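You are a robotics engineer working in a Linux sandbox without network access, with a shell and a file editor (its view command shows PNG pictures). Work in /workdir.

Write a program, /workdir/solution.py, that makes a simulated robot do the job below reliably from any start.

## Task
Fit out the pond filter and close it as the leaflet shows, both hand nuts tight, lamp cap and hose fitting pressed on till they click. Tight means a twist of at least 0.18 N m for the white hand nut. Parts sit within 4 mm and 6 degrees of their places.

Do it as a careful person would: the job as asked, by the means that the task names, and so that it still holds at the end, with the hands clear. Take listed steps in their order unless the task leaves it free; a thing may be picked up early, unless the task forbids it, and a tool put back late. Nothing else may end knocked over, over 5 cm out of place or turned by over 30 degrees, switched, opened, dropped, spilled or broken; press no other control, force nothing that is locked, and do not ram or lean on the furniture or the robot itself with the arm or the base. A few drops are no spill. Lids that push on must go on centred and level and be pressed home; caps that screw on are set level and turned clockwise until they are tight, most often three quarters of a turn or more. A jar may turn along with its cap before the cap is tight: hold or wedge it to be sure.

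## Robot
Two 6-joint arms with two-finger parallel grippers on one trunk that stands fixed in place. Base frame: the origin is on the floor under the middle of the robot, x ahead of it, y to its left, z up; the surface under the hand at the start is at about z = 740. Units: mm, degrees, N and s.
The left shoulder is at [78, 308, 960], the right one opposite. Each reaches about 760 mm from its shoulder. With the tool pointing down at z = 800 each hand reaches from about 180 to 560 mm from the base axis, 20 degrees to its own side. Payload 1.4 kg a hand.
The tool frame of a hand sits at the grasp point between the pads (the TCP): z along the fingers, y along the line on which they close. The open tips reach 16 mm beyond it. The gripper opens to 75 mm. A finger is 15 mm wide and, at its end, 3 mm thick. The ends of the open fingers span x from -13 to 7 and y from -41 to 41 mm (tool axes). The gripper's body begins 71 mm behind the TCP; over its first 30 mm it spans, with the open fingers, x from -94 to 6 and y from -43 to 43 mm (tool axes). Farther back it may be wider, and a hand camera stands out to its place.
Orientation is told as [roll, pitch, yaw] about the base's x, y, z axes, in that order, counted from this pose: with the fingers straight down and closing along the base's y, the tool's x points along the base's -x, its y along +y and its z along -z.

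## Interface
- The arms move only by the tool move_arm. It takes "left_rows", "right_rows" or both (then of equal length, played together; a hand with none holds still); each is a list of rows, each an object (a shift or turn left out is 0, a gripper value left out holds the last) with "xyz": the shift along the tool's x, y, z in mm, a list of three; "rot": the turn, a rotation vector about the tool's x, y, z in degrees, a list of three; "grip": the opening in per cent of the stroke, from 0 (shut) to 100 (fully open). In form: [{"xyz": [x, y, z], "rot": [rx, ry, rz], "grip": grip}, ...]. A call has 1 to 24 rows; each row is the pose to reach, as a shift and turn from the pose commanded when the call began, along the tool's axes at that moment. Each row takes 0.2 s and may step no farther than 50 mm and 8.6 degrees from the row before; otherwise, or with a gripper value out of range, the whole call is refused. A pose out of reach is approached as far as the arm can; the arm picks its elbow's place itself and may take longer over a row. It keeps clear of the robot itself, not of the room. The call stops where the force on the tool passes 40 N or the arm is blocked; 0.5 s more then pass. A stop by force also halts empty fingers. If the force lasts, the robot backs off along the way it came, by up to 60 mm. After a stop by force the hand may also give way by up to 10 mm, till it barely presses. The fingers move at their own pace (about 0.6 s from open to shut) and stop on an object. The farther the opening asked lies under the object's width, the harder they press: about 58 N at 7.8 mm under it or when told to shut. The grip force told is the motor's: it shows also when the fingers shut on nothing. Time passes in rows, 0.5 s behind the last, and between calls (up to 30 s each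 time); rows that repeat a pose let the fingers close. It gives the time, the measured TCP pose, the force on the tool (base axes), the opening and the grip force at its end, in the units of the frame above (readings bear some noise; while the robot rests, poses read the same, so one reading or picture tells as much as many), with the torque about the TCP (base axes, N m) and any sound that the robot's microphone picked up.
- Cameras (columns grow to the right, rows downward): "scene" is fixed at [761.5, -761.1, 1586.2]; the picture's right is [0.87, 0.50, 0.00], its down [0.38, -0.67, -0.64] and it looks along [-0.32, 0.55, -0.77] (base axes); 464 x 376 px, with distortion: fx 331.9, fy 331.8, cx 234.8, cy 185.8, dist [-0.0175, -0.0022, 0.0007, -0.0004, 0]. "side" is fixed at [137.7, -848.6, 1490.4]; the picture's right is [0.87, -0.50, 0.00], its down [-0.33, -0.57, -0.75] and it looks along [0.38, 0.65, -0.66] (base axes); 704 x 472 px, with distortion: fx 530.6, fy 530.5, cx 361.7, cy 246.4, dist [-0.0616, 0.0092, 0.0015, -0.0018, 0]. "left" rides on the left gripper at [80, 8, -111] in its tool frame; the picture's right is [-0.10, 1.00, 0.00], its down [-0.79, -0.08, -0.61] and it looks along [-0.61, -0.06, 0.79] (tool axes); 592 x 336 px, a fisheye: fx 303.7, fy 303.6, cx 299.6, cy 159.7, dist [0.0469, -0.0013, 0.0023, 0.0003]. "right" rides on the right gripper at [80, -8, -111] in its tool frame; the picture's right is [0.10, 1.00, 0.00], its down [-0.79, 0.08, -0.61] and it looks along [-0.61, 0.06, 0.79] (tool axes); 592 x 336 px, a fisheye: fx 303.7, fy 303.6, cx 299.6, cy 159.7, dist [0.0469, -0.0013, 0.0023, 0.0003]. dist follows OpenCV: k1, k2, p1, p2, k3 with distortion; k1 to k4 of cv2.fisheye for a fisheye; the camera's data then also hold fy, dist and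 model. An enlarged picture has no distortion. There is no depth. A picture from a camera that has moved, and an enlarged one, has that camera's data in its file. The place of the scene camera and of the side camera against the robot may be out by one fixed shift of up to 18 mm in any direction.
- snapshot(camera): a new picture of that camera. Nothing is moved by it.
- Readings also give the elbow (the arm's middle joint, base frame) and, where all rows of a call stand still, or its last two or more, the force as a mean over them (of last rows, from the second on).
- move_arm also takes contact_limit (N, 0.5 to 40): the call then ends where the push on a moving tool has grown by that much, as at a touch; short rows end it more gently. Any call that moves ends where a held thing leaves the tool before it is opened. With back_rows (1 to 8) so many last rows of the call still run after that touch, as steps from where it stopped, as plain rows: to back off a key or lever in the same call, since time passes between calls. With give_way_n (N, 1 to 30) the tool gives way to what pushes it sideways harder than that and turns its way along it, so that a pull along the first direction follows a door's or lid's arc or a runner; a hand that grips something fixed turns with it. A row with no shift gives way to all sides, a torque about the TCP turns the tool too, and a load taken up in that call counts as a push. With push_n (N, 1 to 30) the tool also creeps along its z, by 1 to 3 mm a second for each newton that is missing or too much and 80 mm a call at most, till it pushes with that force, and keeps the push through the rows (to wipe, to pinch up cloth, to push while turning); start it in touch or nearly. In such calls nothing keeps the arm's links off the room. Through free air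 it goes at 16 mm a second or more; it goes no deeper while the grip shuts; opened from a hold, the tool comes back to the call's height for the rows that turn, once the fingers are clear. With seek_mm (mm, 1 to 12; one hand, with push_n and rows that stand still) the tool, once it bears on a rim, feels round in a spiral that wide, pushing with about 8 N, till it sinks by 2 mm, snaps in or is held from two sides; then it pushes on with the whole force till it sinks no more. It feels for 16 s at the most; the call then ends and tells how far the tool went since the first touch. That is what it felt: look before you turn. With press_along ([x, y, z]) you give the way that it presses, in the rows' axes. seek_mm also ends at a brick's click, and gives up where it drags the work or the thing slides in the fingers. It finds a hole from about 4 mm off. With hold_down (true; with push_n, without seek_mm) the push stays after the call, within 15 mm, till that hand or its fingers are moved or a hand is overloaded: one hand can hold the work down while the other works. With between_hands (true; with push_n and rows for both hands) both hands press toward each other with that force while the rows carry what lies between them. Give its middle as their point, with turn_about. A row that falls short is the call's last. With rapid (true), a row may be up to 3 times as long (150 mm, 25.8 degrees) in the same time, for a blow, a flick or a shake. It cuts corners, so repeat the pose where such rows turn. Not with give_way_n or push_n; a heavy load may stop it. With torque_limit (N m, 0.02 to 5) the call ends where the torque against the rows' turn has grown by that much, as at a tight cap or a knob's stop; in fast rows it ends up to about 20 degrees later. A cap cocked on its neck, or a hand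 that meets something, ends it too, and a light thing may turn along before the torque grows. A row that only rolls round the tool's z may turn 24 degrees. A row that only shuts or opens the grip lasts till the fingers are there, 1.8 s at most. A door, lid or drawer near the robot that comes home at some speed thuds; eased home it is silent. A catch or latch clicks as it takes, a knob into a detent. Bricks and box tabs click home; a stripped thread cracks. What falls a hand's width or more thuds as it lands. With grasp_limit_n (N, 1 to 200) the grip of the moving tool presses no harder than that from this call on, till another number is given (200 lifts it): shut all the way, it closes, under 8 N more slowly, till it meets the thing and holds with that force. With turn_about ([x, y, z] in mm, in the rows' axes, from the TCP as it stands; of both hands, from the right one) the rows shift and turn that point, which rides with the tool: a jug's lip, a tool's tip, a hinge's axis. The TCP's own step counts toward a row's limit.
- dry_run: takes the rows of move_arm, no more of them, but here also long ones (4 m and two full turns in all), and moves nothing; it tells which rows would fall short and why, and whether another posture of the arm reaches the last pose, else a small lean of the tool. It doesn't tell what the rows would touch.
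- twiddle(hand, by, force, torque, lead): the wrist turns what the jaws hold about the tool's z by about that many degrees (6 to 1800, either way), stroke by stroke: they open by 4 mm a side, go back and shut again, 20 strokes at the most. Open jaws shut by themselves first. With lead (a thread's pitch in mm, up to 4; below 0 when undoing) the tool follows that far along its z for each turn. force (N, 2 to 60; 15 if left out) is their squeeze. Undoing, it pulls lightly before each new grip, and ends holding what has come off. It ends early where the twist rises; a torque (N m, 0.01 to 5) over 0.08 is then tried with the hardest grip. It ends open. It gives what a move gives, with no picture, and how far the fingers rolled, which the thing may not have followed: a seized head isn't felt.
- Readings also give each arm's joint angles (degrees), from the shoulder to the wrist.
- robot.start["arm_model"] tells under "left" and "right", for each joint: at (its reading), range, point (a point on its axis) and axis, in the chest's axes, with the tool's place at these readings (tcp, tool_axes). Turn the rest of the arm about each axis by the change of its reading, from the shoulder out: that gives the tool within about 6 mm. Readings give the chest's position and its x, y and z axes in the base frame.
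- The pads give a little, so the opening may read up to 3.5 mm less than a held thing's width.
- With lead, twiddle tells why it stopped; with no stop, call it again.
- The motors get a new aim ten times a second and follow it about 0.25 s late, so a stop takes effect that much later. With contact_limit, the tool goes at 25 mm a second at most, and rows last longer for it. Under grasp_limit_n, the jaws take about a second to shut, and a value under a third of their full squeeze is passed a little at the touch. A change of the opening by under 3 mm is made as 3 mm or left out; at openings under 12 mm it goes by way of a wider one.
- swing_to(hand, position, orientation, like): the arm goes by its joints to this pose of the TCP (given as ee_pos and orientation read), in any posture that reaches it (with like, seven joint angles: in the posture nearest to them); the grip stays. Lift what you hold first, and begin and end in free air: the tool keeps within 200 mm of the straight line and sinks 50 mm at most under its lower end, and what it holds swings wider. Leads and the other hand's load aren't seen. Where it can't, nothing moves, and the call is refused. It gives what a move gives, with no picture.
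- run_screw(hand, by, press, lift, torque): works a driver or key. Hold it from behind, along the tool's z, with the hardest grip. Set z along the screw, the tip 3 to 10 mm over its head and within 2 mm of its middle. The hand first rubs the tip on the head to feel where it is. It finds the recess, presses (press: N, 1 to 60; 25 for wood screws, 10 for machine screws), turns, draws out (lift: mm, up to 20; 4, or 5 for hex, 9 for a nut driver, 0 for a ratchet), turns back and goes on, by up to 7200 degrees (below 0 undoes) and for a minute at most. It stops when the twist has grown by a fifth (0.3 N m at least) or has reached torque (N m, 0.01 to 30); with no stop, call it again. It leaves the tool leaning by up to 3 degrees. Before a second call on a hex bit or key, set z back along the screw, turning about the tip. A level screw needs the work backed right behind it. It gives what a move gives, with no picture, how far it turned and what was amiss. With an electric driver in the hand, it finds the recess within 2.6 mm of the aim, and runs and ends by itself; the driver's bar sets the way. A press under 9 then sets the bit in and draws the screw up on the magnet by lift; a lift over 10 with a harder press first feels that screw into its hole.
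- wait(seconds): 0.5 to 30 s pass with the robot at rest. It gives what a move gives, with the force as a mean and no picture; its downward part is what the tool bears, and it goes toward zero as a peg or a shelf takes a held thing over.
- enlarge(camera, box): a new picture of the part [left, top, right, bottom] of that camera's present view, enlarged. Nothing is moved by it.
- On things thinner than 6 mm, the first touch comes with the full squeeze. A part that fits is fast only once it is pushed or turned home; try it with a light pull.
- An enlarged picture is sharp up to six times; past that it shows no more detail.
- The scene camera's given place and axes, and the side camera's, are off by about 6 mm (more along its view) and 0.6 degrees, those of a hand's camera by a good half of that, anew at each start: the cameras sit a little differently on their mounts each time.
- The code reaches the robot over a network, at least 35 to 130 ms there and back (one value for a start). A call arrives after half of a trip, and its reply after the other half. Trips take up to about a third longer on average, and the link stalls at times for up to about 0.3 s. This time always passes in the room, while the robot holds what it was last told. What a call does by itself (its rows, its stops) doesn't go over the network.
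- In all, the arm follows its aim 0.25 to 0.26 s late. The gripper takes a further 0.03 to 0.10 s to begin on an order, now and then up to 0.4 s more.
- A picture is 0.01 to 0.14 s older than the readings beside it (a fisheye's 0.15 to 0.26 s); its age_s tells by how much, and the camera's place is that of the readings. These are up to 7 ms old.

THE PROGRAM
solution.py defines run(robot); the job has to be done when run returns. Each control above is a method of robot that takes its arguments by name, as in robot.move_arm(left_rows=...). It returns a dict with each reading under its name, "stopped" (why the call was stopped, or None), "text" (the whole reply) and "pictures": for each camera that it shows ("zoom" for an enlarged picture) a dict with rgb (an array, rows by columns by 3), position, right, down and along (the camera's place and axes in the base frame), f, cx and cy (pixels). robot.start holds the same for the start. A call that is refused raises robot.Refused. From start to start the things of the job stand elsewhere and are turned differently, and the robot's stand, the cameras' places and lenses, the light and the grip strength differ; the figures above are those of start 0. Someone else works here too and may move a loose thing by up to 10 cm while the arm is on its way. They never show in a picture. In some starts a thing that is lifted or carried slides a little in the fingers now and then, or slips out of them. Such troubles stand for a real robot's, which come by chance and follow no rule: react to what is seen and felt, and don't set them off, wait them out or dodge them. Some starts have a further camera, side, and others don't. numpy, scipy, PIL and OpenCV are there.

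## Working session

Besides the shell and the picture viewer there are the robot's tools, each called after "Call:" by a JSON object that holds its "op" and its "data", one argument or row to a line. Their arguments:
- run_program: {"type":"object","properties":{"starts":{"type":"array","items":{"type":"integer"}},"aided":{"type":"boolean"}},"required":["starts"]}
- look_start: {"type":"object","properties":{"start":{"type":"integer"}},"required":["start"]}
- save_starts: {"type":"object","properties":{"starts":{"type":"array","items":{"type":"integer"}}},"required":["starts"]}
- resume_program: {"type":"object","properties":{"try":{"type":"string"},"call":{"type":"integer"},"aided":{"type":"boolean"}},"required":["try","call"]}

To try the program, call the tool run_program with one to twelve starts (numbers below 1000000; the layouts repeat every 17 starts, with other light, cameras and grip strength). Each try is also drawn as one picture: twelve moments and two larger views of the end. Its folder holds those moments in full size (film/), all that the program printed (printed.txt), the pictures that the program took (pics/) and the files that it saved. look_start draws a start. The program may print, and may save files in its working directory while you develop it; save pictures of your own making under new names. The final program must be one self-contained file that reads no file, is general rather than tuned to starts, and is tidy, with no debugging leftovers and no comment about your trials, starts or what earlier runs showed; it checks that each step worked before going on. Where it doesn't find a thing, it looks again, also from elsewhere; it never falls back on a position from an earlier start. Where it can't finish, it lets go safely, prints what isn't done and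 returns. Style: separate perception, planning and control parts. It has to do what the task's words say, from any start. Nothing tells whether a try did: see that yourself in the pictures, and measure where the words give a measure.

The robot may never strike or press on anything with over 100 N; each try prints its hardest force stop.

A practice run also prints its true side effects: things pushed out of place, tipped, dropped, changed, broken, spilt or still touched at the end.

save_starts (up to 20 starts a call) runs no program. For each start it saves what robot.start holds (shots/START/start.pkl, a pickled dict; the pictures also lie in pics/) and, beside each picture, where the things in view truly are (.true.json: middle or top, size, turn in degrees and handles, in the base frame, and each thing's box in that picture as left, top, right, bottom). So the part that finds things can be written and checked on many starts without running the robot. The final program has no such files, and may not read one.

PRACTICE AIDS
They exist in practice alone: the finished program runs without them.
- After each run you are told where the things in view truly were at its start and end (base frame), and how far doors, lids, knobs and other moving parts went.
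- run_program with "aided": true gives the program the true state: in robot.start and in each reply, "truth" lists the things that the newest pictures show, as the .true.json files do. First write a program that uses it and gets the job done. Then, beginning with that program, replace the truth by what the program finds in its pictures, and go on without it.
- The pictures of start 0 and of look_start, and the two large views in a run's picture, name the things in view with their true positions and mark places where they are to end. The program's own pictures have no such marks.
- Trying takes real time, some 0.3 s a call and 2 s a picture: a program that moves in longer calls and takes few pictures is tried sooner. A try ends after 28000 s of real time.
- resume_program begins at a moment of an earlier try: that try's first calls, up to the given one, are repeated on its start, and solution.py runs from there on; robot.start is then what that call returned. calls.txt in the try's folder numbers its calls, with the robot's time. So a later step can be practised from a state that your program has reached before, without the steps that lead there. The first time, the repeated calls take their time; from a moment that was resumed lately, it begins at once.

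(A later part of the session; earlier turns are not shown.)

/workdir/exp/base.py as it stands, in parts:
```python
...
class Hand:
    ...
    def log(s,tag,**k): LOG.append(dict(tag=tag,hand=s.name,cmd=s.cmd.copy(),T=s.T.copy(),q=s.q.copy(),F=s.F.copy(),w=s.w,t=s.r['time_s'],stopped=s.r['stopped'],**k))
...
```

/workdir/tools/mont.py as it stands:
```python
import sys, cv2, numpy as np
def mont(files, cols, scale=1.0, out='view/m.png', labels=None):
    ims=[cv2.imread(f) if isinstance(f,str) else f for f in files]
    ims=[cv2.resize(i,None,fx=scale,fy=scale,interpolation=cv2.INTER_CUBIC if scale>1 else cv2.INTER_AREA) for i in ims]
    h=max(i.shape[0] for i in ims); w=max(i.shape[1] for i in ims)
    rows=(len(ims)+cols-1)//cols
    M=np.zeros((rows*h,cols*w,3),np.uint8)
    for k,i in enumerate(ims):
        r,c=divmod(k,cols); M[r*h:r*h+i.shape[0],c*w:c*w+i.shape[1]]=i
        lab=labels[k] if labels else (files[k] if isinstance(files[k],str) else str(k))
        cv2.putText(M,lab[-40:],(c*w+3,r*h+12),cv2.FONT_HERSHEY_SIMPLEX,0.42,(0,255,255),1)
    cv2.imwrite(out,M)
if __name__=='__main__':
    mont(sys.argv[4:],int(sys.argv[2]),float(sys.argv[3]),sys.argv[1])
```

```bash
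cd /workdir; cat src/d_vision.py
```

```text
# ======================================================================================
# Perception: pictures and model fitting
# ======================================================================================

# Colour of a face that looks up, beside wood of the colour given; the least and the most of that
# brightness that the material shows; how far its hue strays.
MATERIALS = {
    "any": ((128, 128, 128), 1e-3, 1e3, 10.0),
    "wood": ((170, 146, 120), 0.45, 1.3, 0.035),
    "tank": ((118, 140, 128), 0.15, 1.25, 0.035),
    "lid": ((72, 96, 84), 0.35, 1.3, 0.04),
    "label": ((230, 230, 228), 0.3, 1.3, 0.05),
    "steel": ((220, 220, 222), 0.35, 1.3, 0.05),
    "grey": ((170, 172, 170), 0.3, 1.3, 0.06),
    "pipe": ((140, 145, 152), 0.35, 1.3, 0.035),
    "white": ((238, 236, 232), 0.45, 1.4, 0.04),
    "glass": ((210, 215, 240), 0.45, 1.3, 0.05),
    "black": ((30, 30, 32), 0.05, 1.7, 0.1),
    "dark": ((66, 66, 68), 0.3, 1.5, 0.08),
    "hand": ((80, 80, 84), 0.15, 1.8, 0.05),
    "yellow": ((222, 186, 60), 0.35, 1.3, 0.07),
    "orange": ((222, 126, 56), 0.35, 1.3, 0.06),
    "purple": ((140, 92, 180), 0.35, 1.3, 0.07),
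    "red": ((180, 60, 54), 0.3, 1.4, 0.1),
    "green": ((64, 136, 70), 0.3, 1.4, 0.1),
    "blue": ((56, 96, 176), 0.3, 1.4, 0.1),
    "rack": ((104, 74, 52), 0.3, 1.3, 0.05),
}
MATERIAL_INDEX = {name: index for index, name in enumerate(MATERIALS)}
COLOURS, DIMMEST, BRIGHTEST, HUE_SPREAD = (np.array(column, np.float32) for column in zip(*MATERIALS.values()))
ANY, HAND = MATERIAL_INDEX["any"], MATERIAL_INDEX["hand"]


def likeness(colours, materials):
    """How well colours fit materials, from 0 to 1, whatever the shade."""
    wanted = COLOURS[materials]
    level = (colours * wanted).sum(-1) / (wanted * wanted).sum(-1)
    stray = ((colours - level[..., None] * wanted) ** 2).sum(-1)
    stray /= 16 + HUE_SPREAD[materials] ** 2 * (colours * colours).sum(-1)
    level = np.maximum(level, 1e-3)
    beyond = np.log(np.maximum(1, np.maximum(DIMMEST[materials] / level, level / BRIGHTEST[materials])))
    return 1 / (1 + stray / 3 + (beyond / 0.25) ** 2) ** 2


def shaded(materials, normals):
    return COLOURS[materials] * (0.62 + 0.38 * np.clip(normals[:, 2:], -0.5, 1))


def cast(bodies, origin, directions):
    """Depth, material, normal and body number of what each ray meets first."""
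    count = len(directions)
    depth, material = np.full(count, np.inf), np.full(count, ANY)
    normal, owner = np.zeros((count, 3)), np.full(count, -1)
    for number, (shape, frame) in enumerate(bodies):
        eye, rays = apply(inverse(frame), origin), directions @ frame[:3, :3]
        middle = shape.centre - eye
        near = np.flatnonzero(middle @ middle - (rays @ middle) ** 2 < (shape.radius + 1) ** 2)
        rays = rays[near]
        for solid in shape.seen if len(near) else ():
            middle = solid.centre - eye
            some = np.flatnonzero(middle @ middle - (rays @ middle) ** 2 < solid.radius ** 2)
            if not len(some):
                continue
            slope = rays[some] @ solid.normals.T + 1e-12
            reach = (solid.offsets - solid.normals @ eye) / slope
            entries = np.where(slope < 0, reach, -np.inf)
            entry, which = entries.max(1), near[some]
            hit = (entry > 0) & (entry < np.where(slope > 0, reach, np.inf).min(1)) & (entry < depth[which])
            which = which[hit]
            depth[which], material[which], owner[which] = entry[hit], MATERIAL_INDEX[solid.material], number
            normal[which] = solid.normals[entries[hit].argmax(1)] @ frame[:3, :3].T
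    return depth, material, normal, owner


class Picture:
    """A picture without distortion. Its frame is the best guess of where the camera truly was."""

    def __init__(self, data):
        self.raw = data["rgb"].astype(np.float32)
        self.rgb = self.raw
        self.size = np.array(self.raw.shape[1::-1])
        self.focal, self.middle = data["f"], np.array([data["cx"], data["cy"]])
        left, _, right = np.linalg.svd(np.column_stack([data["right"], data["down"], data["along"]]))
        self.told = pose(data["position"], left @ right)
        self.frame = self.told

    def pixels(self, local):
        return local[..., :2] / np.maximum(local[..., 2:], 1.0) * self.focal + self.middle

    def project(self, points):
        return self.pixels(apply(inverse(self.frame), points))

    def rays(self, pixels):
        return unit(np.c_[(pixels - self.middle) / self.focal, np.ones(len(pixels))]) @ self.frame[:3, :3].T

    def shows(self, pixels, margin=2):
        return ((pixels >= margin) & (pixels <= self.size - 1 - margin)).all(-1)

    def cast(self, bodies, pixels):
        return cast(bodies, self.frame[:3, 3], self.rays(pixels))

    def sample(self, image, pixels):
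        """The image's values at a two-dimensional array of pixels."""
        return cv2.remap(image, pixels.astype(np.float32), None, cv2.INTER_LINEAR, borderMode=cv2.BORDER_REPLICATE)

    def grid(self, count):
        shares = (np.arange(count) + 0.5) / count
        return np.stack(np.meshgrid(shares, shares), -1).reshape(-1, 2) * self.size

    def balance(self, bodies):
        """Takes out exposure and colour cast by comparing the picture with what it should show."""
        pixels = self.grid(28)
        _, material, normal, _ = self.cast(bodies, pixels)
        seen = self.sample(cv2.blur(self.raw, (5, 5)), pixels[None])[0]
        usable = np.isin(material, [MATERIAL_INDEX[name] for name in ("wood", "tank", "lid")])
        usable &= (normal[:, 2] > 0.7) & (seen.max(1) < 250) & (seen.min(1) > 8)
        if usable.sum() < 12:
            return
        ratios = np.log(COLOURS[material[usable]] / seen[usable])
        casts = ratios - ratios.mean(1, keepdims=True)
        support = (np.linalg.norm(casts[:, None] - casts, axis=2) < 0.05).sum(1)
        support = support * np.exp(-(casts ** 2).sum(1) / 0.06)
        agreeing = np.linalg.norm(casts - casts[support.argmax()], axis=1) < 0.07
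        gain = np.median(casts[agreeing], axis=0) + np.percentile(ratios[agreeing].mean(1), 35)
        self.rgb = np.minimum(self.raw * np.exp(gain).astype(np.float32), 300)


class Outline:
    """The edges of one body that a picture should show, with what lies to either side of them."""

    def __init__(self, picture, shape, frame, others, spacing=5.0, most=500):
        self.picture = picture
        view = inverse(picture.frame) @ frame
        edges = shape.edges(inverse(view)[:3, 3])
        local = apply(view, edges[:, :3])
        pixels = picture.pixels(local)
        way = picture.pixels(local + 0.1 * edges[:, 3:] @ view[:3, :3].T) - pixels
        keep = np.flatnonzero(picture.shows(pixels, 4) & (local[:, 2] > 30))
        run = np.cumsum(np.minimum(10 * np.linalg.norm(way[keep], axis=1), 4 * spacing))
        spacing = max(spacing, run[-1] / (4 * most)) if len(run) else spacing
        keep = keep[np.flatnonzero(np.diff(run // spacing, prepend=-1))]
        pixels, across = pixels[keep], unit(way[keep]) @ [[0, 1], [-1, 0]]
        distance = np.linalg.norm(local[keep], axis=1)
        aside = across * np.maximum(1.5, 0.5 * picture.focal / distance)[:, None]
        hits = picture.cast([(shape, frame)] + others, np.vstack([pixels - aside, pixels + aside, pixels]))
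        depth, material, normal, owner = (part.reshape(3, len(keep), *part.shape[1:]) for part in hits)
        crease = (normal[0] * normal[1]).sum(1) < 0.7
        visible = (depth[2] > distance - 1.2) & (owner[:2] == 0).any(0)
        visible &= ~((owner[:2] != 0) & (depth[:2] < distance - 3)).any(0)
        visible &= (material[0] != material[1]) | (crease & (material[0] != ANY))
        self.points, self.across = edges[keep[visible], :3], across[visible]
        self.materials = material[:2, visible]
        shades = [shaded(material[side, visible], normal[side, visible]).sum(1) for side in (0, 1)]
        self.brightening = np.log(shades[1] / shades[0]) * (self.materials != ANY).all(0)
        self.view = view

    def pixels(self, view):
        return self.picture.pixels(apply(view, self.points))

    def motion(self, view):
        """How a step of the body moves the points in the picture: points by 2 by 6."""
        local = apply(view, self.points)
        slopes = np.zeros((len(local), 2, 3))
        slopes[:, 0, 0] = slopes[:, 1, 1] = 1
        slopes[:, :, 2] = -local[:, :2] / local[:, 2:]
        slopes = (slopes * (self.picture.focal / local[:, 2, None, None])) @ view[:3, :3]
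        return np.concatenate([slopes, np.cross(self.points[:, None], slopes)], axis=2)

    def candidates(self, reach):
        """Along each point's normal: the offsets of the likeliest edges, and their weights."""
        picture = self.picture
        offsets = np.arange(-reach - 3, reach + 3.1, 0.5)
        line = self.pixels(self.view)[:, None] + offsets[:, None] * self.across[:, None]
        along = self.across[:, None, ::-1] * [1, -1]
        profile = np.mean([picture.sample(picture.rgb, line + k * along) for k in (-1.5, -0.5, 0.5, 1.5)], axis=0)
        profile = cv2.GaussianBlur(profile, (5, 1), 1.0)
        slope = np.linalg.norm(profile[:, 2:] - profile[:, :-2], axis=2)
        before, here, after = slope[:, 4:-6], slope[:, 5:-5], slope[:, 6:-4]
        sides = profile[:, 1:-11], profile[:, 11:-1]
        levels = [side.sum(2) + 25 for side in sides]
        strength = (here / (0.012 * (levels[0] + levels[1]) / 2 + 0.8)) ** 2
        weight = strength / (strength + 1.5) * ((here > before) & (here >= after))
        for side, material in zip(sides, self.materials):
            weight *= 0.08 + 0.92 * likeness(side, material[:, None]) ** 0.5
        crossed = [likeness(side, material[:, None]) for side, material in zip(sides[::-1], self.materials)]
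        distinct = (self.materials[0] != self.materials[1])[:, None]
        for fit, material in zip(crossed, self.materials):
            weight *= 1 - 0.4 * fit * distinct * (material != ANY)[:, None]
        wrong = (np.abs(self.brightening) > 0.3)[:, None] & (self.brightening[:, None] * (levels[1] - levels[0]) < 0)
        weight *= np.where(wrong, np.where(distinct, 0.5, 0.1), 1)
        place = offsets[6:-6] + 0.25 * np.clip((before - after) / (before + after - 2 * here - 1e-6), -1, 1)
        best = np.argsort(-weight, axis=1)[:, :6]
        return np.take_along_axis(place, best, 1), np.take_along_axis(weight, best, 1)

    def region_search(self, covariance, rng):
        """The step within the covariance at which the colours to both sides of the edges fit best."""
        picture = self.picture
        useful = np.flatnonzero(self.materials[0] != self.materials[1])
        if len(useful) < 8:
            return np.zeros(6)
        useful = useful[np.linspace(0, len(useful) - 1, min(120, len(useful))).astype(int)]
        start, motion = self.pixels(self.view)[useful], self.motion(self.view)[useful]
        materials, across = self.materials[:, useful], self.across[useful]
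        maps = {index: likeness(picture.rgb[::2, ::2], index) * (index != ANY) for index in np.unique(materials)}
        size = np.linalg.svd(start - start.mean(0), compute_uv=False)[1] / len(start) ** 0.5
        information = np.linalg.inv(covariance + 1e-10 * np.eye(6))
        steps = rng.multivariate_normal(np.zeros(6), 1.5 * covariance, 1500)
        for stage, share in enumerate((0.35, 0.25, 0.15, 0.1, 0.05)):
            gap = float(np.clip(share * size, 2, 12))
            pixels = start + np.einsum("pij,sj->spi", motion, steps)
            score = -0.002 * np.einsum("si,ij,sj->s", steps, information, steps)
            for index, image in maps.items():
                image = cv2.GaussianBlur(image.astype(np.float32), (0, 0), gap / 4)
                for side, sign in ((0, -1), (1, 1)):
                    own = materials[side] == index
                    if own.any() and index != ANY:
                        inner, outer = (picture.sample(image, (pixels[:, own] + s * gap * across[own]) / 2)
                                        for s in (sign, -sign))
                        score += (inner - outer).sum(1) / len(useful)
            elite = steps[np.argsort(-score)[:30]]
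            noise = rng.multivariate_normal(np.zeros(6), covariance * (0.3 * 0.55 ** stage) ** 2, 570)
            steps = np.vstack([elite, elite[rng.integers(0, 30, 570)] + noise])
        return elite[:5].mean(0)


class Fit:
    """A body's pose as one picture shows it: the frame, its information and the edges' support."""

    def __init__(self, picture, shape, frame, covariance, others):
        self.frame, self.information, self.gradient = frame, np.zeros((6, 6)), np.zeros(6)
        self.support, self.count = 0.0, 0
        rng = np.random.default_rng(0)
        prior = np.linalg.inv(covariance + 1e-10 * np.eye(6))
        for stage in range(4):
            outline = Outline(picture, shape, self.frame, others)
            if len(outline.points) < 10:
                self.support = 0.0
                return
            slopes = np.einsum("pi,pij->pj", outline.across, outline.motion(outline.view))
            if stage == 0:
                doubt = np.sqrt(np.mean(np.einsum("pi,ij,pj->p", slopes, covariance, slopes)))
                if doubt > 3.5:
                    self.frame = nudged(frame, outline.region_search(covariance, rng))
                continue
            reach = int(np.clip(3 * doubt + 2, 4, 14)) if stage == 1 else 4
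            offsets, weights = outline.candidates(reach)
            gone = step_between(frame, self.frame)
            step = self.settle(slopes, offsets, weights, prior, gone, reach if stage == 1 else 0, rng)
            self.frame = nudged(self.frame, step)
        self.outline, self.count = outline, len(slopes)

    def settle(self, slopes, offsets, weights, prior, gone, reach, rng):
        """The step that brings the most edge points onto candidates, from several beginnings."""
        worth = min(1.0, 60 / len(slopes))
        steps = np.zeros((1, 6))
        if reach:
            room = np.linalg.inv(prior + slopes.T @ slopes / len(slopes) * (3 / reach) ** 2)
            steps = np.vstack([steps, rng.multivariate_normal(np.zeros(6), room, 11)])
        for width in ([reach / 3, reach / 4, 2, 1.5] if reach else []) + [1.2, 1.0, 0.8, 0.7, 0.6, 0.6]:
            misses = offsets - (steps @ slopes.T)[..., None]
            shares = weights * np.exp(-0.5 * (misses / width) ** 2)
            totals = shares.sum(2)
            trust = totals / (totals + 0.08) * worth / width ** 2
            pull = (shares * misses).sum(2) / (totals + 1e-9)
            information = np.einsum("sp,pi,pj->sij", trust, slopes, slopes, optimize=True)
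            gradient = (trust * pull) @ slopes
            steps = steps + np.linalg.solve(information + prior, (gradient - (steps + gone) @ prior)[..., None])[..., 0]
        whole = steps + gone
        best = np.argmax(worth * np.log(totals + 0.08).sum(1) - 0.5 * np.einsum("si,ij,sj->s", whole, prior, whole))
        self.information, self.gradient = information[best], prior @ whole[best]
        near = (weights * np.exp(-0.5 * (misses[best] / 1.2) ** 2)).max(1)
        self.support = float(np.minimum(near / 0.3, 1).mean())
        self.misses, self.trust = pull[best], trust[best] * width ** 2 / worth
        return steps[best]
```

```bash
cd /workdir; cat exp/base.py; cat tools/dev.py tools/geo.py tools/truth.py
```

```text
import numpy as np, cv2, pickle, time
from scipy.spatial.transform import Rotation as Rot
DOWN=np.diag([-1.,1.,-1.])
def rv(v): return cv2.Rodrigues(np.asarray(v,float).reshape(3,1))[0]
def logr(R): return Rot.from_matrix(R).as_rotvec()
def pose(R,p):
    T=np.eye(4); T[:3,:3]=R; T[:3,3]=p; return T
def inv(T): return pose(T[:3,:3].T,-T[:3,:3].T@T[:3,3])
def rpy(o): return Rot.from_euler('xyz',o,degrees=True).as_matrix()@DOWN
def torpy(R): return Rot.from_matrix(R@DOWN).as_euler('xyz',degrees=True)
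def tool(p,yaw=0,tilt=0): return pose(rpy([0,-tilt,yaw]),p)
J=[0,1,3,4,5,6]
class Kin:
    def __init__(s,m,chest):
        s.q0=np.radians(np.array(m['at'])[J]); s.lim=np.radians(np.array(m['range'])[J])
        s.pt=np.array(m['point'])[J]+chest; a=np.array(m['axis'])[J]; s.ax=a/np.linalg.norm(a,axis=1)[:,None]
        u,_,v=np.linalg.svd(np.array(m['tool_axes']).T); s.T0=pose(u@v,np.array(m['tcp'])+chest)
    def chain(s,q):
        T=np.eye(4); P=[];A=[]
        for i in range(6):
            P.append(T[:3,:3]@s.pt[i]+T[:3,3]); A.append(T[:3,:3]@s.ax[i])
            R=rv(s.ax[i]*(q[i]-s.q0[i])); T=T@pose(R,s.pt[i]-R@s.pt[i])
        return T@s.T0,np.array(P),np.array(A)
    def fk(s,q): return s.chain(q)[0]
    def jac(s,q):
        T,P,A=s.chain(q); return np.vstack([np.cross(A,T[:3,3]-P).T,A.T])
    def ik(s,T,q):
        q=np.array(q)
        for _ in range(60):
            F=s.fk(q); e=np.r_[T[:3,3]-F[:3,3],200*logr(T[:3,:3]@F[:3,:3].T)]
            if np.linalg.norm(e)<1e-3: return q
            Jm=s.jac(q); Jm[3:]*=200
            d=np.linalg.solve(Jm.T@Jm+4*np.eye(6),Jm.T@e); q=np.clip(q+d/max(1,abs(d).max()/0.3),s.lim[:,0],s.lim[:,1])
        return None
LOG=[]
class Hand:
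    def __init__(s,robot,name):
        s.robot=robot; s.name=name; s.kin=Kin(robot.start['arm_model'][name],np.array([0,0,960.])); s.take(robot.start); s.cmd=s.T.copy()
    def take(s,r):
        n=s.name; s.r=r; s.T=pose(rpy(r[n+'_orientation']),r[n+'_ee_pos']); s.q=np.radians(np.array(r[n+'_joint angles'])[J])
        s.F=np.r_[r[n+'_wrist_force'],r[n+'_wrist_torque']]; s.w=r[n+'_gripper_width']
    def log(s,tag,**k): LOG.append(dict(tag=tag,hand=s.name,cmd=s.cmd.copy(),T=s.T.copy(),q=s.q.copy(),F=s.F.copy(),w=s.w,t=s.r['time_s'],stopped=s.r['stopped'],**k))
    def swing(s,T):
        r=s.robot.swing_to(hand=s.name,position=T[:3,3].tolist(),orientation=torpy(T[:3,:3]).tolist()); s.take(r); s.cmd=T.copy(); s.log('swing'); return r
    def rows(s,Ts,grip=None,tag='rows',**k):
        for i in range(0,len(Ts),24):
            rows=[]
            for T in Ts[i:i+24]:
                D=inv(s.cmd)@T; row={'xyz':D[:3,3].tolist(),'rot':np.degrees(logr(D[:3,:3])).tolist()}
                if grip is not None: row['grip']=grip
                rows.append(row)
            r=s.robot.move_arm(**{s.name+'_rows':rows},**k); s.take(r); s.cmd=Ts[i:i+24][-1].copy(); s.log(tag)
            if r['stopped']: print('STOP',r['stopped']); break
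        return r
    def line(s,T,step=30,turn=6,hold=2,**k):
        d=T[:3,3]-s.cmd[:3,3]; w=logr(T[:3,:3]@s.cmd[:3,:3].T); n=max(1,int(np.ceil(max(np.linalg.norm(d)/step,np.degrees(np.linalg.norm(w))/turn))))
        return s.rows([pose(rv(w*i/n)@s.cmd[:3,:3],s.cmd[:3,3]+d*i/n) for i in range(1,n+1)]+[T]*hold,**k)
    def shot(s,box=None,tag='pic'):
        p=s.robot.snapshot(camera=s.name)['pictures'][s.name] if box is None else s.robot.enlarge(camera=s.name,box=box)['pictures']['zoom']
        s.log(tag,pic=p); return p
def save(): pickle.dump(LOG,open('log.pkl','wb'))
np.set_printoptions(precision=2,suppress=True,linewidth=160)
import sys,glob,pickle,time,json
sys.path.insert(0,'/workdir/tools')
from mont import mont
import types
def source(): return ''.join(open(f).read() for f in sorted(glob.glob('/workdir/src/*.py')))
import linecache
_s=source(); open('/tmp/sol_dev.py','w').write(_s)
exec(compile(_s,'/tmp/sol_dev.py','exec'),globals())
np.set_printoptions(precision=2,suppress=True,linewidth=170)
def draw(pic,fits=(),outlines=(),scale=1,raw=False):
    im=np.clip((pic.raw if raw else pic.rgb)[:,:,::-1],0,255).astype(np.uint8).copy()
    im=cv2.resize(im,None,fx=scale,fy=scale,interpolation=cv2.INTER_CUBIC)
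    for f in fits:
        if not hasattr(f,'outline'): continue
        for u,t in zip(f.outline.pixels(inverse(pic.frame)@f.frame),f.trust):
            cv2.circle(im,tuple(np.round(((u+.5)*scale-.5)*8).astype(int)),8,(0,255,0) if t>.5 else (0,0,255),-1,cv2.LINE_AA,3)
    for o in outlines:
        for u in o.pixels(o.view): cv2.circle(im,tuple(np.round(((u+.5)*scale-.5)*8).astype(int)),6,(255,255,0),-1,cv2.LINE_AA,3)
    return im
def shape_of(name):
    c=name.split()[0]
    for k,f in (('tank',tank_shape),('lid',lid_shape),('brush',brush_shape),('standpipe',standpipe_shape),('lamp',lamp_shape),('nut',nut_shape)):
        if k in name: return f()
    for k,f in (('divider',divider_shape),('pad',pad_shape),('cartridge',cartridge_shape)):
        if k in name: return f(c)
def truth_bodies(T):
    return {t['name']+str(i):(shape_of(t['name']),upright([*t['centre'][:2],t['foot_top_z'][0]],t['yaw']*DEG)) for i,t in enumerate(T)}
from dev import *
def georefine(make,P,views,free,rounds=3,reach=(8,5,4),cov=spread(1.5,0.4),prior=3.0):
    """views: list of dict(pic,frame,others); frames are refitted."""
    P=dict(P)
    for rd in range(rounds):
        S=make(P); Ss=[make({**P,k:P[k]+1e-4}) for k in free]; data=[]
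        for v in views:
            c=v.get('cov',cov)
            f=Fit(v['pic'],S,v['frame'],c,v['others']); v['support']=f.support; v['fit']=f
            if f.support<0.35: continue
            v['frame']=f.frame
            o=Outline(v['pic'],S,f.frame,v['others'],spacing=3); eye=inverse(o.view)[:3,3]; E=S.edges(eye)[:,:3]
            from scipy.spatial import cKDTree
            idx=cKDTree(E).query(o.points)[1]; M=o.motion(o.view); sl=np.einsum('pi,pij->pj',o.across,M)
            G=[]
            for s in Ss:
                E2=s.edges(eye)[:,:3]
                G.append(((E2[idx]-E[idx])*sl[:,:3]).sum(1)/1e-4 if E2.shape==E.shape else 0*idx)
            data.append((sl,np.array(G).T,*o.candidates(reach[min(rd,len(reach)-1)]),np.linalg.inv(c+1e-10*np.eye(6))))
        g=np.zeros(len(free)); xs=[np.zeros(6) for d in data]; r=reach[min(rd,len(reach)-1)]
        for w in (r/2,r/2,r/3,r/3,r/4,1.2,1,.8,.8,.8):
            H=np.eye(len(free))/prior**2; b=-g/prior**2; keep=[]
            for (sl,G,off,wt,pr),x in zip(data,xs):
                m=off-(sl@x+G@g)[:,None]; sh=wt*np.exp(-.5*(m/w)**2); t=sh.sum(1); pull=(sh*m).sum(1)/(t+1e-9); W=t/(t+.08)/w**2*0.2
                A=np.linalg.inv(sl.T@(W[:,None]*sl)+pr); Bm=sl.T@(W[:,None]*G); bx=sl.T@(W*pull)-pr@x
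                H+=G.T@(W[:,None]*G)-Bm.T@A@Bm; b+=G.T@(W*pull)-Bm.T@A@bx; keep.append((A,Bm,bx))
            d=np.linalg.solve(H,b); g+=d
            for x,(A,Bm,bx) in zip(xs,keep): x+=A@(bx-Bm@d)
        for k,d in zip(free,g): P[k]+=d
        sd=np.sqrt(np.diag(np.linalg.inv(H)))
        if rd==rounds-1: print(len(data),'views, support %.2f'%np.mean([v['support'] for v in views]),' '.join('%s=%.2f(%.2f)'%(k,P[k],s) for k,s in zip(free,sd)))
    return P
def aspic(p): return dict(rgb=np.clip(p.rgb,0,255).astype(np.uint8),position=p.frame[:3,3],right=p.frame[:3,0],down=p.frame[:3,1],along=p.frame[:3,2],f=p.focal,cx=p.middle[0],cy=p.middle[1])
import json,glob,pickle,numpy as np
def truth(s):
    T={}
    for f in glob.glob(f'/workdir/shots/{s}/pics/*.true.json'):
        for t in json.load(open(f))['things']:
            T[(t['name'],tuple(t['centre']))]=t
    return [t for k,t in sorted(T.items())]
def start(s): return pickle.load(open(f'/workdir/shots/{s}/start.pkl','rb'))
```

View /workdir/start0/pics/000_side.png

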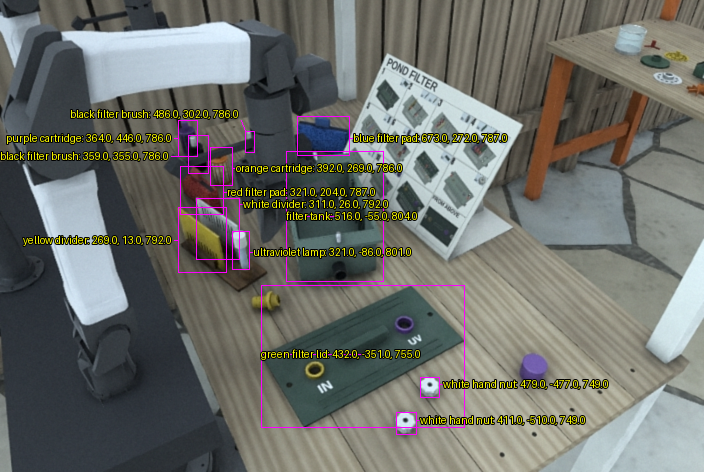

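```bash
cd /workdir; ls view runs runs/007_start16 runs/005_start3; cat exp/t1.py exp/t5.py exp/e4.py exp/e2.py; cat runs/007_start16/calls.txt; python3 -c "
import pickle
L=pickle.load(open('runs/007_start16/log.pkl','rb'))
import numpy as np
np.set_printoptions(precision=1,suppress=True,linewidth=200)
for l in L: print(l['tag'],l['hand'],l['t'],l['stopped'],l['T'][:3,3],l['cmd'][:3,3],np.degrees(l['q']),l['F'][:3])
"
```

```text
runs:
002_start0
003_start3
003_start8
004_start8
005_start11
005_start3
006_start3
006_start8
007_start16

runs/005_start3:
calls.txt
film
film.png
log.pkl
pics
printed.txt
solution.py

runs/007_start16:
calls.txt
film
film.png
log.pkl
pics
printed.txt
solution.py

view:
calib.pkl
cams.pkl
m.png
m2.png
m3.png
m8.png
s3.pkl
tankviews.pkl
import sys; sys.path.insert(0,'/workdir/tools')
from dev import *
from truth import truth
def hand_shape(w):
    S=[Box((-96,8),both(46),(-110,-60),'hand',False)]
    for s in(-1,1):
        S.append(Solid([(x,s*(w/2+y),z) for x,y,z in[(8,-1,17),(8,4,17),(-9,-1,17),(-9,4,17),(9,27,-56),(9,0,-62),(-60,0,-62),(-60,27,-62),(9,27,-72),(-60,27,-72)]],'hand',sharp=False))
    return Shape(S)
TABLE=(Shape([Box((150,850),(-600,650),(700,740),'wood',False)]),np.eye(4))
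if __name__=='__main__':
  out={}
  for s in (3,8):
    L=pickle.load(open(f'runs/006_start{s}/log.pkl','rb')); B=truth_bodies(truth(s))
    tk=[k for k in B if 'tank' in k][0]; ims=[]
    for i,l in enumerate([l for l in L if l['tag']=='zoom']):
        p=Picture(l['pic']); others=[TABLE]+[b for k,b in B.items() if k!=tk]
        t0=time.time()
        for it,cov in enumerate((spread(8,3),spread(2,0.5))):
            hand=(hand_shape(l['w']),p.frame@inverse(p.told)@l['T'])
            p.balance(others+[B[tk],hand])
            A=adjoint(inverse(B[tk][1])@p.frame)
            f=Fit(p,*B[tk],A@cov@A.T,others+[hand])
            if it==1: ims.append(draw(p,[f])); cv2.putText(ims[-1],'%.2f'%f.support,(5,60),0,1.5,(0,255,255),3)
            p.frame=B[tk][1]@inverse(f.frame)@p.frame
        e=step_between(l['T'],p.frame@inverse(p.told)@l['T'])
        if i%6==0: print(s,i,l['hand'],'%.2f %d %.2fs'%(f.support,f.count,time.time()-t0),e[:3],e[3:]/DEG)
        out[s,i]=(p.frame,f.support)
    print(np.array([out[s,i][1] for i in range(72)]))
    mont(ims[::4],6,0.56,f'view/m{s}.png')
  pickle.dump(out,open('view/cams.pkl','wb'))
import sys; sys.path[:0]=['/workdir/tools','/workdir/exp']
from dev import *
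import base
from scipy.optimize import least_squares
R=pickle.load(open('view/calib.pkl','rb'))
def gravity(kin,q):
    T,P,A=kin.chain(q)
    coms=[(1,1.47,(P[1]+P[2])/2),(2,0.98,(P[2]+P[3])/2),(3,0.47,P[3]*.5+P[4]*.5),(4,0.4,P[5]),(5,0.7,apply(T,[-40,0,-90]))]
    return np.array([sum(np.cross(c-P[j],[0,0,-9.81*m])@A[j] for k,m,c in coms if k>=j) for j in range(6)])/1000
def run(s,hand,terms,show=False):
    D=[r for r in R if r['s']==s and r['hand']==hand]; kin=base.Kin(D[0]['model'],np.array([0,0,960.]))
    M=pose([80,8 if hand=='left' else -8,-111],(inverse(D[0]['T'])@D[0]['told'])[:3,:3])
    st=pickle.load(open(f'shots/{s}/start.pkl','rb')); M=inverse(base.pose(base.rpy(st[hand+'_orientation']),st[hand+'_ee_pos']))@Picture(st['pictures'][hand]).told
    tk=upright([*D[0]['tank']['centre'][:2],740],D[0]['tank']['yaw']*DEG)
    A=[];b=[];aux=[]
    for r in D:
        q=kin.ik(r['told']@inverse(M),r['q']); T=kin.fk(q); C=T@M; tau=gravity(kin,q); Jm=kin.jac(q)
        Jc=adjoint(inverse(M))@np.kron(np.eye(2),T[:3,:3].T)@Jm
        cols={'off':(Jc,0.05),'mount':(np.eye(6),np.r_[[4]*3,[.008]*3]),'tank':(-adjoint(inverse(C)@tk)[:,[0,1,5]],np.array([.4,.4,.005])),
              'flex':(Jc*tau,0.03),'dir':(Jc*np.sign(r['qc']-q),0.01),'sgn':(Jc*np.tanh(tau/0.03),0.02),'gain':(Jc*(q-kin.q0),0.02),
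              'sin':(np.c_[Jc*np.sin(q),Jc*np.cos(q)],.02),'sin2':(np.c_[Jc*np.sin(2*q),Jc*np.cos(2*q)],.01),'base':(adjoint(inverse(C)@pose(kin.pt[0])),np.r_[[2]*3,[.005]*3]),
              'tcpw':(adjoint(inverse(M))@np.kron(np.eye(2),T[:3,:3].T),np.r_[[5]*3,[.02]*3])}
        A.append(np.hstack([cols[t][0]*cols[t][1] for t in terms])); b.append(step_between(C,tk@r['rel'])); aux.append((q,tau,np.sign(r['qc']-q),Jc))
    A=np.array(A); b=np.array(b); W=np.r_[[1/.5]*3,[1/(.15*DEG)]*3]; w=np.ones(len(D))
    for it in range(5):
        Aw=(A*W[:,None]*w[:,None,None]).reshape(-1,A.shape[2]); x=np.linalg.solve(Aw.T@Aw+np.eye(A.shape[2]),Aw.T@(b*W*w[:,None]).ravel())
        res=b-A@x; e=np.linalg.norm(res*W,axis=1); w=1/np.sqrt(1+(e/(2*np.median(e)))**4)
    sc=np.r_[1,1,1,[1/DEG]*3]
    print(s,hand,terms[3:],1.48*np.median(np.abs(res),0)*sc)
    if show:
        k=0
        for t in terms:
            n=cols[t][0].shape[1]; v=x[k:k+n]*cols[t][1]; k+=n
            print('   ',t,v*(sc if t in('mount','base','tcpw') else 1 if t=='tank' else 1/DEG))
    return res,aux
if __name__=='__main__':
  for s in(3,8):
    for hand in('left','right'):
        for terms in([],['flex'],['flex','dir'],['flex','sgn'],['flex','gain'],['flex','sin'],['flex','sgn','dir','sin']):
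            run(s,hand,['off','mount','tank']+terms,len(terms)==4)
def proj(p,P):
    d=np.array(P,float)-p['position']; z=d@p['along']
    return np.array([p['f']*(d@p['right'])/z+p['cx'],p['f']*(d@p['down'])/z+p['cy']])
def run(robot):
    H={n:Hand(robot,n) for n in ('left','right')}
    LOG.append(dict(tag='start',start=robot.start))
    H['left'].swing(tool([200,560,1000],60,0)); h=H['right']
    p=robot.start['pictures']['side']; hh,ww=p['rgb'].shape[:2]
    def zoom(P,mm,tag):
        u=proj(p,P); s=p['f']*mm/np.linalg.norm(np.array(P)-p['position'])
        b=[int(max(0,u[0]-s*ww/hh)),int(max(0,u[1]-s)),int(min(ww,u[0]+s*ww/hh)),int(min(hh,u[1]+s))]
        h.log(tag,pic=robot.enlarge(camera='side',box=b)['pictures']['zoom'])
    P=np.array([400,-330,860.]); d=P-p['position']; az=np.degrees(np.arctan2(d[1],d[0])); print(d,az)
    for yaw,tilt in((az-90,0),(az,-10),(az-170,0)):
        try: h.swing(tool(P,yaw,tilt))
        except robot.Refused as e: print(e); continue
        for g in (100,20):
            h.rows([h.cmd]*6,grip=g); zoom(h.T[:3,3]+[0,0,70],120,'hand')
        zoom(h.T[:3,3]+[0,0,160],280,'arm')
    h.swing(tool([200,-560,1000],-60,0))
    h.log('all',pic=robot.enlarge(camera='side',box=[0,0,ww,hh])['pictures']['zoom'])
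    h.log('all',pic=robot.enlarge(camera='scene',box=[0,0,464,376])['pictures']['zoom'])
    save()
def proj(p,P):
    d=np.array(P,float)-p['position']; z=d@p['along']
    return np.array([p['f']*(d@p['right'])/z+p['cx'],p['f']*(d@p['down'])/z+p['cy']])
def run(robot):
    H={n:Hand(robot,n) for n in ('left','right')}
    H['left'].line(tool([200,600,1000],60,0)); H['right'].line(tool([200,-600,1000],-60,0))
    for cam in ('side','scene'):
        p=robot.start['pictures'][cam]; hh,ww=p['rgb'].shape[:2]
        pts=[(t['name'],t['centre']) for t in robot.start['truth'] if t['name'] not in ('filter tank','green filter lid')]
        for t in robot.start['truth']:
            if t['name'] in ('filter tank','green filter lid'):
                a=np.radians(t['yaw'])
                for k in (-100,0,100): pts.append((t['name']+str(k),np.array(t['centre'])+k*np.array([np.cos(a),np.sin(a),0])))
        hsv=cv2.cvtColor(p['rgb'],cv2.COLOR_RGB2HSV)
        us=[(n,proj(p,P)) for n,P in pts]
        for nm,lo,hi in (('yel',20,32),('pur',125,145)):
            n,l,st,ce=cv2.connectedComponentsWithStats(cv2.inRange(hsv,(lo,110,40),(hi,255,255)))
            for i in np.argsort(-st[1:,4])[:3]: us.append((nm,ce[i+1]))
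        for n,u in us:
            if cam=='scene' and n[:3] not in('yel','pur','fil'): continue
            w,h=ww/12,hh/12
            u=np.clip(u,[w,h],[ww-w,hh-h])
            z=robot.enlarge(camera=cam,box=[int(u[0]-w),int(u[1]-h),int(u[0]+w),int(u[1]+h)])['pictures']['zoom']
            LOG.append(dict(tag=n,cam=cam,pic=z))
    save()
1 1.4 s swing_to
2 2.5 s swing_to
3 4.2 s move_arm
4 4.3 s enlarge
5 6.5 s move_arm
6 6.5 s enlarge
7 6.6 s enlarge
8 7.9 s swing_to
9 10.0 s move_arm
10 10.1 s enlarge
11 12.7 s move_arm
12 12.7 s enlarge
13 12.8 s enlarge
14 14.5 s swing_to
15 16.7 s move_arm
16 16.8 s enlarge
17 18.9 s move_arm
18 19.0 s enlarge
19 19.1 s enlarge
20 20.4 s swing_to
21 20.5 s enlarge
22 20.5 s enlargeTraceback (most recent call last):
  File "<string>", line 6, in <module>
    for l in L: print(l['tag'],l['hand'],l['t'],l['stopped'],l['T'][:3,3],l['cmd'][:3,3],np.degrees(l['q']),l['F'][:3])
                               ~^^^^^^^^
KeyError: 'hand'
```

```bash
cd /workdir; cat runs/007_start16/printed.txt | head -30; python3 -c "
import pickle
L=pickle.load(open('runs/007_start16/log.pkl','rb'))
import numpy as np
np.set_printoptions(precision=1,suppress=True,linewidth=200)
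for l in L[1:]: print(l['tag'],l['hand'],l['t'],l['stopped'],l['T'][:3,3],l['cmd'][:3,3],np.degrees(l['q']),l['F'][:3])
"
```

```text
[ 284.1  608.1 -222.5] 64.95835271687832
swing left 1.4 stopped (left hand): the force on the tool passed its limit at 79 N (the readings are from after the stop); the commanded pose is now the measured one [ 214.3  540.4 1002.7] [ 200.  560. 1000.] [-54.8  12.4  85.6  81.7  91.7  -9.4] [1.1 1.9 2.3]
swing right 2.5 None [ 394.4 -330.6  865.6] [ 400. -330.  860.] [-7.7 28.1 95.9 56.9 89.8 18.9] [ 0.2 -0.5  0.4]
rows right 4.2 None [ 397.7 -331.   865.1] [ 400. -330.  860.] [-7.7 28.1 96.  56.  89.8 18.6] [-0.1 -0.7  0.3]
hand right 4.2 None [ 397.7 -331.   865.1] [ 400. -330.  860.] [-7.7 28.1 96.  56.  89.8 18.6] [-0.1 -0.7  0.3]
rows right 6.5 None [ 397.6 -331.1  865. ] [ 400. -330.  860.] [-7.7 28.1 96.  56.  89.8 18.2] [-1.1 -0.1  1.4]
hand right 6.5 None [ 397.6 -331.1  865. ] [ 400. -330.  860.] [-7.7 28.1 96.  56.  89.8 18.2] [-1.1 -0.1  1.4]
arm right 6.5 None [ 397.6 -331.1  865. ] [ 400. -330.  860.] [-7.7 28.1 96.  56.  89.8 18.2] [-1.1 -0.1  1.4]
swing right 7.9 None [ 406.2 -323.6  864.2] [ 400. -330.  860.] [  5.4  28.2  97.8  56.5  97.1 -54.6] [1.  0.4 0.9]
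rows right 10.0 None [ 407.5 -326.7  864.8] [ 400. -330.  860.] [  5.4  28.2  97.8  56.8  97.6 -58.4] [-0.6 -0.3  0.5]
hand right 10.0 None [ 407.5 -326.7  864.8] [ 400. -330.  860.] [  5.4  28.2  97.8  56.8  97.6 -58.4] [-0.6 -0.3  0.5]
rows right 12.7 None [ 407.6 -326.5  864.6] [ 400. -330.  860.] [  5.4  28.2  97.9  56.8  97.6 -58.7] [0.4 0.2 1.1]
hand right 12.7 None [ 407.6 -326.5  864.6] [ 400. -330.  860.] [  5.4  28.2  97.9  56.8  97.6 -58.7] [0.4 0.2 1.1]
arm right 12.7 None [ 407.6 -326.5  864.6] [ 400. -330.  860.] [  5.4  28.2  97.9  56.8  97.6 -58.7] [0.4 0.2 1.1]
swing right 14.5 None [ 393.  -330.   853.3] [ 400. -330.  860.] [-12.1  21.4 108.6  52.3  91.3  88.6] [ 4.8 -0.5  0. ]
rows right 16.7 None [ 395.4 -329.7  853.8] [ 400. -330.  860.] [-12.1  21.  109.1  51.8  90.9  92. ] [ 3.7 -0.5 -0.1]
hand right 16.7 None [ 395.4 -329.7  853.8] [ 400. -330.  860.] [-12.1  21.  109.1  51.8  90.9  92. ] [ 3.7 -0.5 -0.1]
rows right 18.9 None [ 395.8 -329.6  853.9] [ 400. -330.  860.] [-12.1  21.  109.1  51.7  90.8  92. ] [ 2.3  0.5 -0.5]
hand right 18.9 None [ 395.8 -329.6  853.9] [ 400. -330.  860.] [-12.1  21.  109.1  51.7  90.8  92. ] [ 2.3  0.5 -0.5]
arm right 18.9 None [ 395.8 -329.6  853.9] [ 400. -330.  860.] [-12.1  21.  109.1  51.7  90.8  92. ] [ 2.3  0.5 -0.5]
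swing right 20.4 None [ 205.  -565.5  989.9] [ 200. -560. 1000.] [-61.6  15.9  84.1  79.4  90.4   3. ] [-1.1  0.4 -2.4]
all right 20.4 None [ 205.  -565.5  989.9] [ 200. -560. 1000.] [-61.6  15.9  84.1  79.4  90.4   3. ] [-1.1  0.4 -2.4]
all right 20.4 None [ 205.  -565.5  989.9] [ 200. -560. 1000.] [-61.6  15.9  84.1  79.4  90.4   3. ] [-1.1  0.4 -2.4]
```

View /workdir/runs/007_start16/film.png

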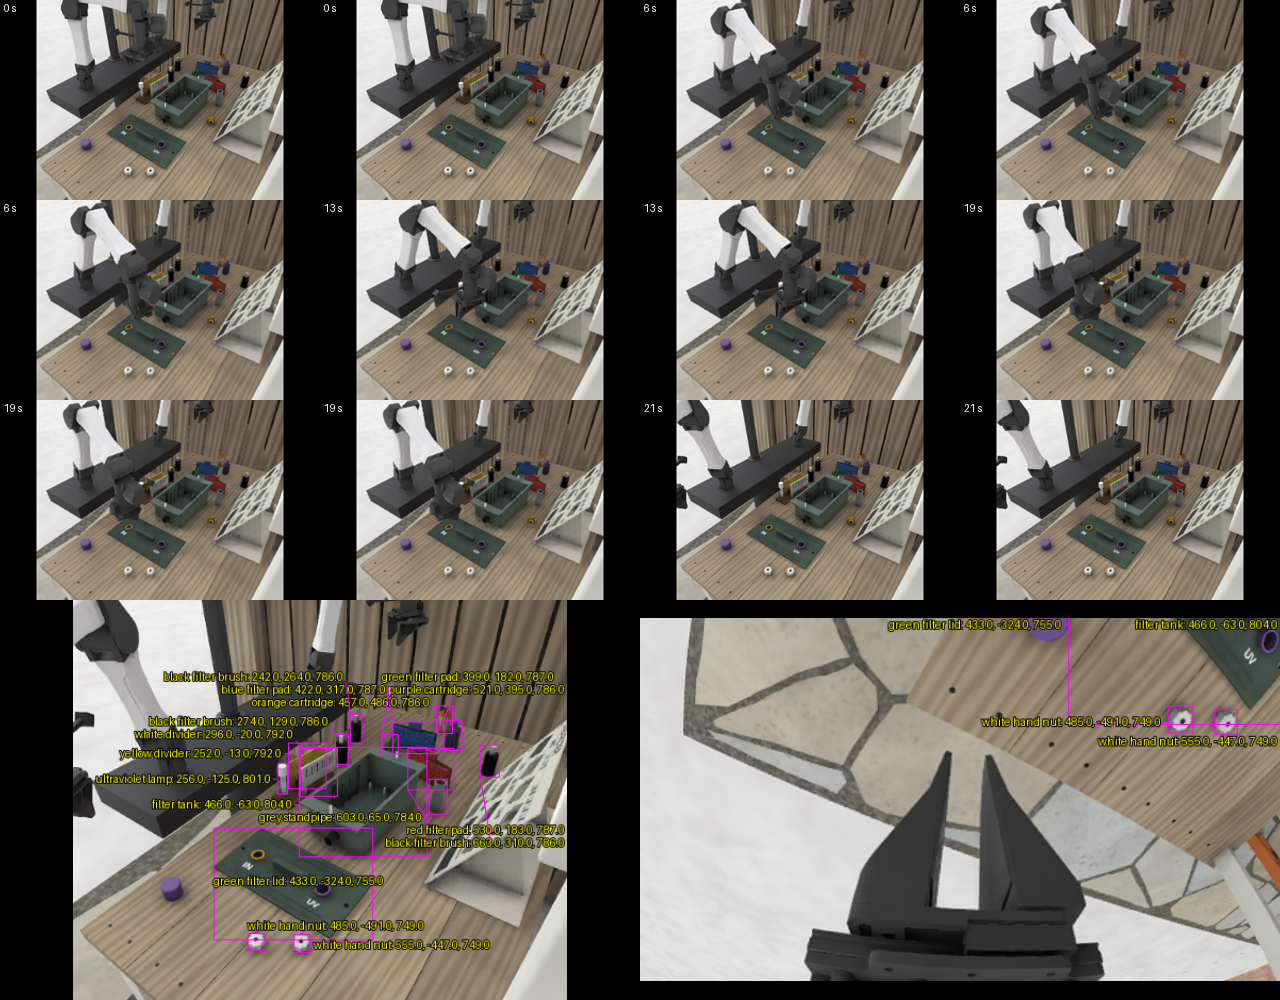

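```bash
cd /workdir; cat tools/rect.py tools/mont.py; ls shots/16/pics; python3 tools/mont.py view/m.png 4 0.8 $(for s in 0 1 2 3 4 5 6 7 8 9 10 11 12 13 14 15; do ls shots/$s/pics/*scene.png; done)
```

```text
import numpy as np, cv2, pickle
def proj(p,P):
    d=np.asarray(P,float)-p['position']; z=d@p['along']
    return np.stack([p['f']*(d@p['right'])/z+p['cx'],p['f']*(d@p['down'])/z+p['cy']],-1)
def rect(pics,o,u,v,ur,vr,s=4,grid=10,gain=1.0):
    U,V=np.meshgrid(np.arange(ur[0],ur[1],1/s),np.arange(vr[1],vr[0],-1/s))
    P=np.array(o)+U[...,None]*np.array(u)+V[...,None]*np.array(v)
    out=np.zeros(U.shape+(3,),np.uint8); best=np.zeros(U.shape)
    for p in pics:
        x=proj(p,P).astype(np.float32); h,w=p['rgb'].shape[:2]
        m=np.minimum(np.minimum(x[...,0],w-1-x[...,0]),np.minimum(x[...,1],h-1-x[...,1]))
        im=cv2.remap(p['rgb'][:,:,::-1].copy(),x[...,0].copy(),x[...,1].copy(),cv2.INTER_CUBIC)
        k=m>best; out[k]=im[k]; best[k]=m[k]
    out=np.clip(out*gain,0,255).astype(np.uint8); g=out.copy()
    for a in range(int(np.ceil(ur[0]/grid))*grid,int(ur[1]),grid):
        x=int(round((a-ur[0])*s)); cv2.line(g,(x,0),(x,9999),(0,0,255) if a%50==0 else (255,255,0),1)
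    for a in range(int(np.ceil(vr[0]/grid))*grid,int(vr[1]),grid):
        y=int(round((vr[1]-a)*s)); cv2.line(g,(0,y),(9999,y),(0,0,255) if a%50==0 else (255,255,0),1)
    out=cv2.addWeighted(out,0.75,g,0.25,0)
    for a in range(int(np.ceil(ur[0]/grid))*grid,int(ur[1]),grid):
        if a%20==0: cv2.putText(out,str(a),(int((a-ur[0])*s)-8,out.shape[0]-4),0,0.35,(0,255,255),1)
    for a in range(int(np.ceil(vr[0]/grid))*grid,int(vr[1]),grid):
        if a%20==0: cv2.putText(out,str(a),(0,int((vr[1]-a)*s)+4),0,0.35,(0,255,255),1)
    return out
def ray(p,uv):
    d=p['along']+p['right']*(uv[0]-p['cx'])/p['f']+p['down']*(uv[1]-p['cy'])/p['f']; return d/np.linalg.norm(d)
def resect(pics,obs):
    from scipy.optimize import least_squares
    p0=pics[0]
    def app(x,p):
        R=cv2.Rodrigues(x[3:]/1000)[0]; q=dict(p); q['position']=p['position']+x[:3]
        for k in('right','down','along'): q[k]=R@p[k]
        return q
    r=least_squares(lambda x:np.r_[np.concatenate([proj(app(x,pics[i]),P)-uv for i,uv,P in obs])/2,x[:3]/15,x[3:]/10],np.zeros(6))
    print('resect',r.x.round(1),r.fun[:-6].round(1))
    return [app(r.x,p) for p in pics]
import sys, cv2, numpy as np
def mont(files, cols, scale=1.0, out='view/m.png', labels=None):
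    ims=[cv2.imread(f) if isinstance(f,str) else f for f in files]
    ims=[cv2.resize(i,None,fx=scale,fy=scale,interpolation=cv2.INTER_CUBIC if scale>1 else cv2.INTER_AREA) for i in ims]
    h=max(i.shape[0] for i in ims); w=max(i.shape[1] for i in ims)
    rows=(len(ims)+cols-1)//cols
    M=np.zeros((rows*h,cols*w,3),np.uint8)
    for k,i in enumerate(ims):
        r,c=divmod(k,cols); M[r*h:r*h+i.shape[0],c*w:c*w+i.shape[1]]=i
        lab=labels[k] if labels else (files[k] if isinstance(files[k],str) else str(k))
        cv2.putText(M,lab[-40:],(c*w+3,r*h+12),cv2.FONT_HERSHEY_SIMPLEX,0.42,(0,255,255),1)
    cv2.imwrite(out,M)
if __name__=='__main__':
    mont(sys.argv[4:],int(sys.argv[2]),float(sys.argv[3]),sys.argv[1])
000_left.json
000_left.png
000_left.true.json
000_right.json
000_right.png
000_right.true.json
000_scene.json
000_scene.png
000_scene.true.json
000_side.json
000_side.png
000_side.true.json
```

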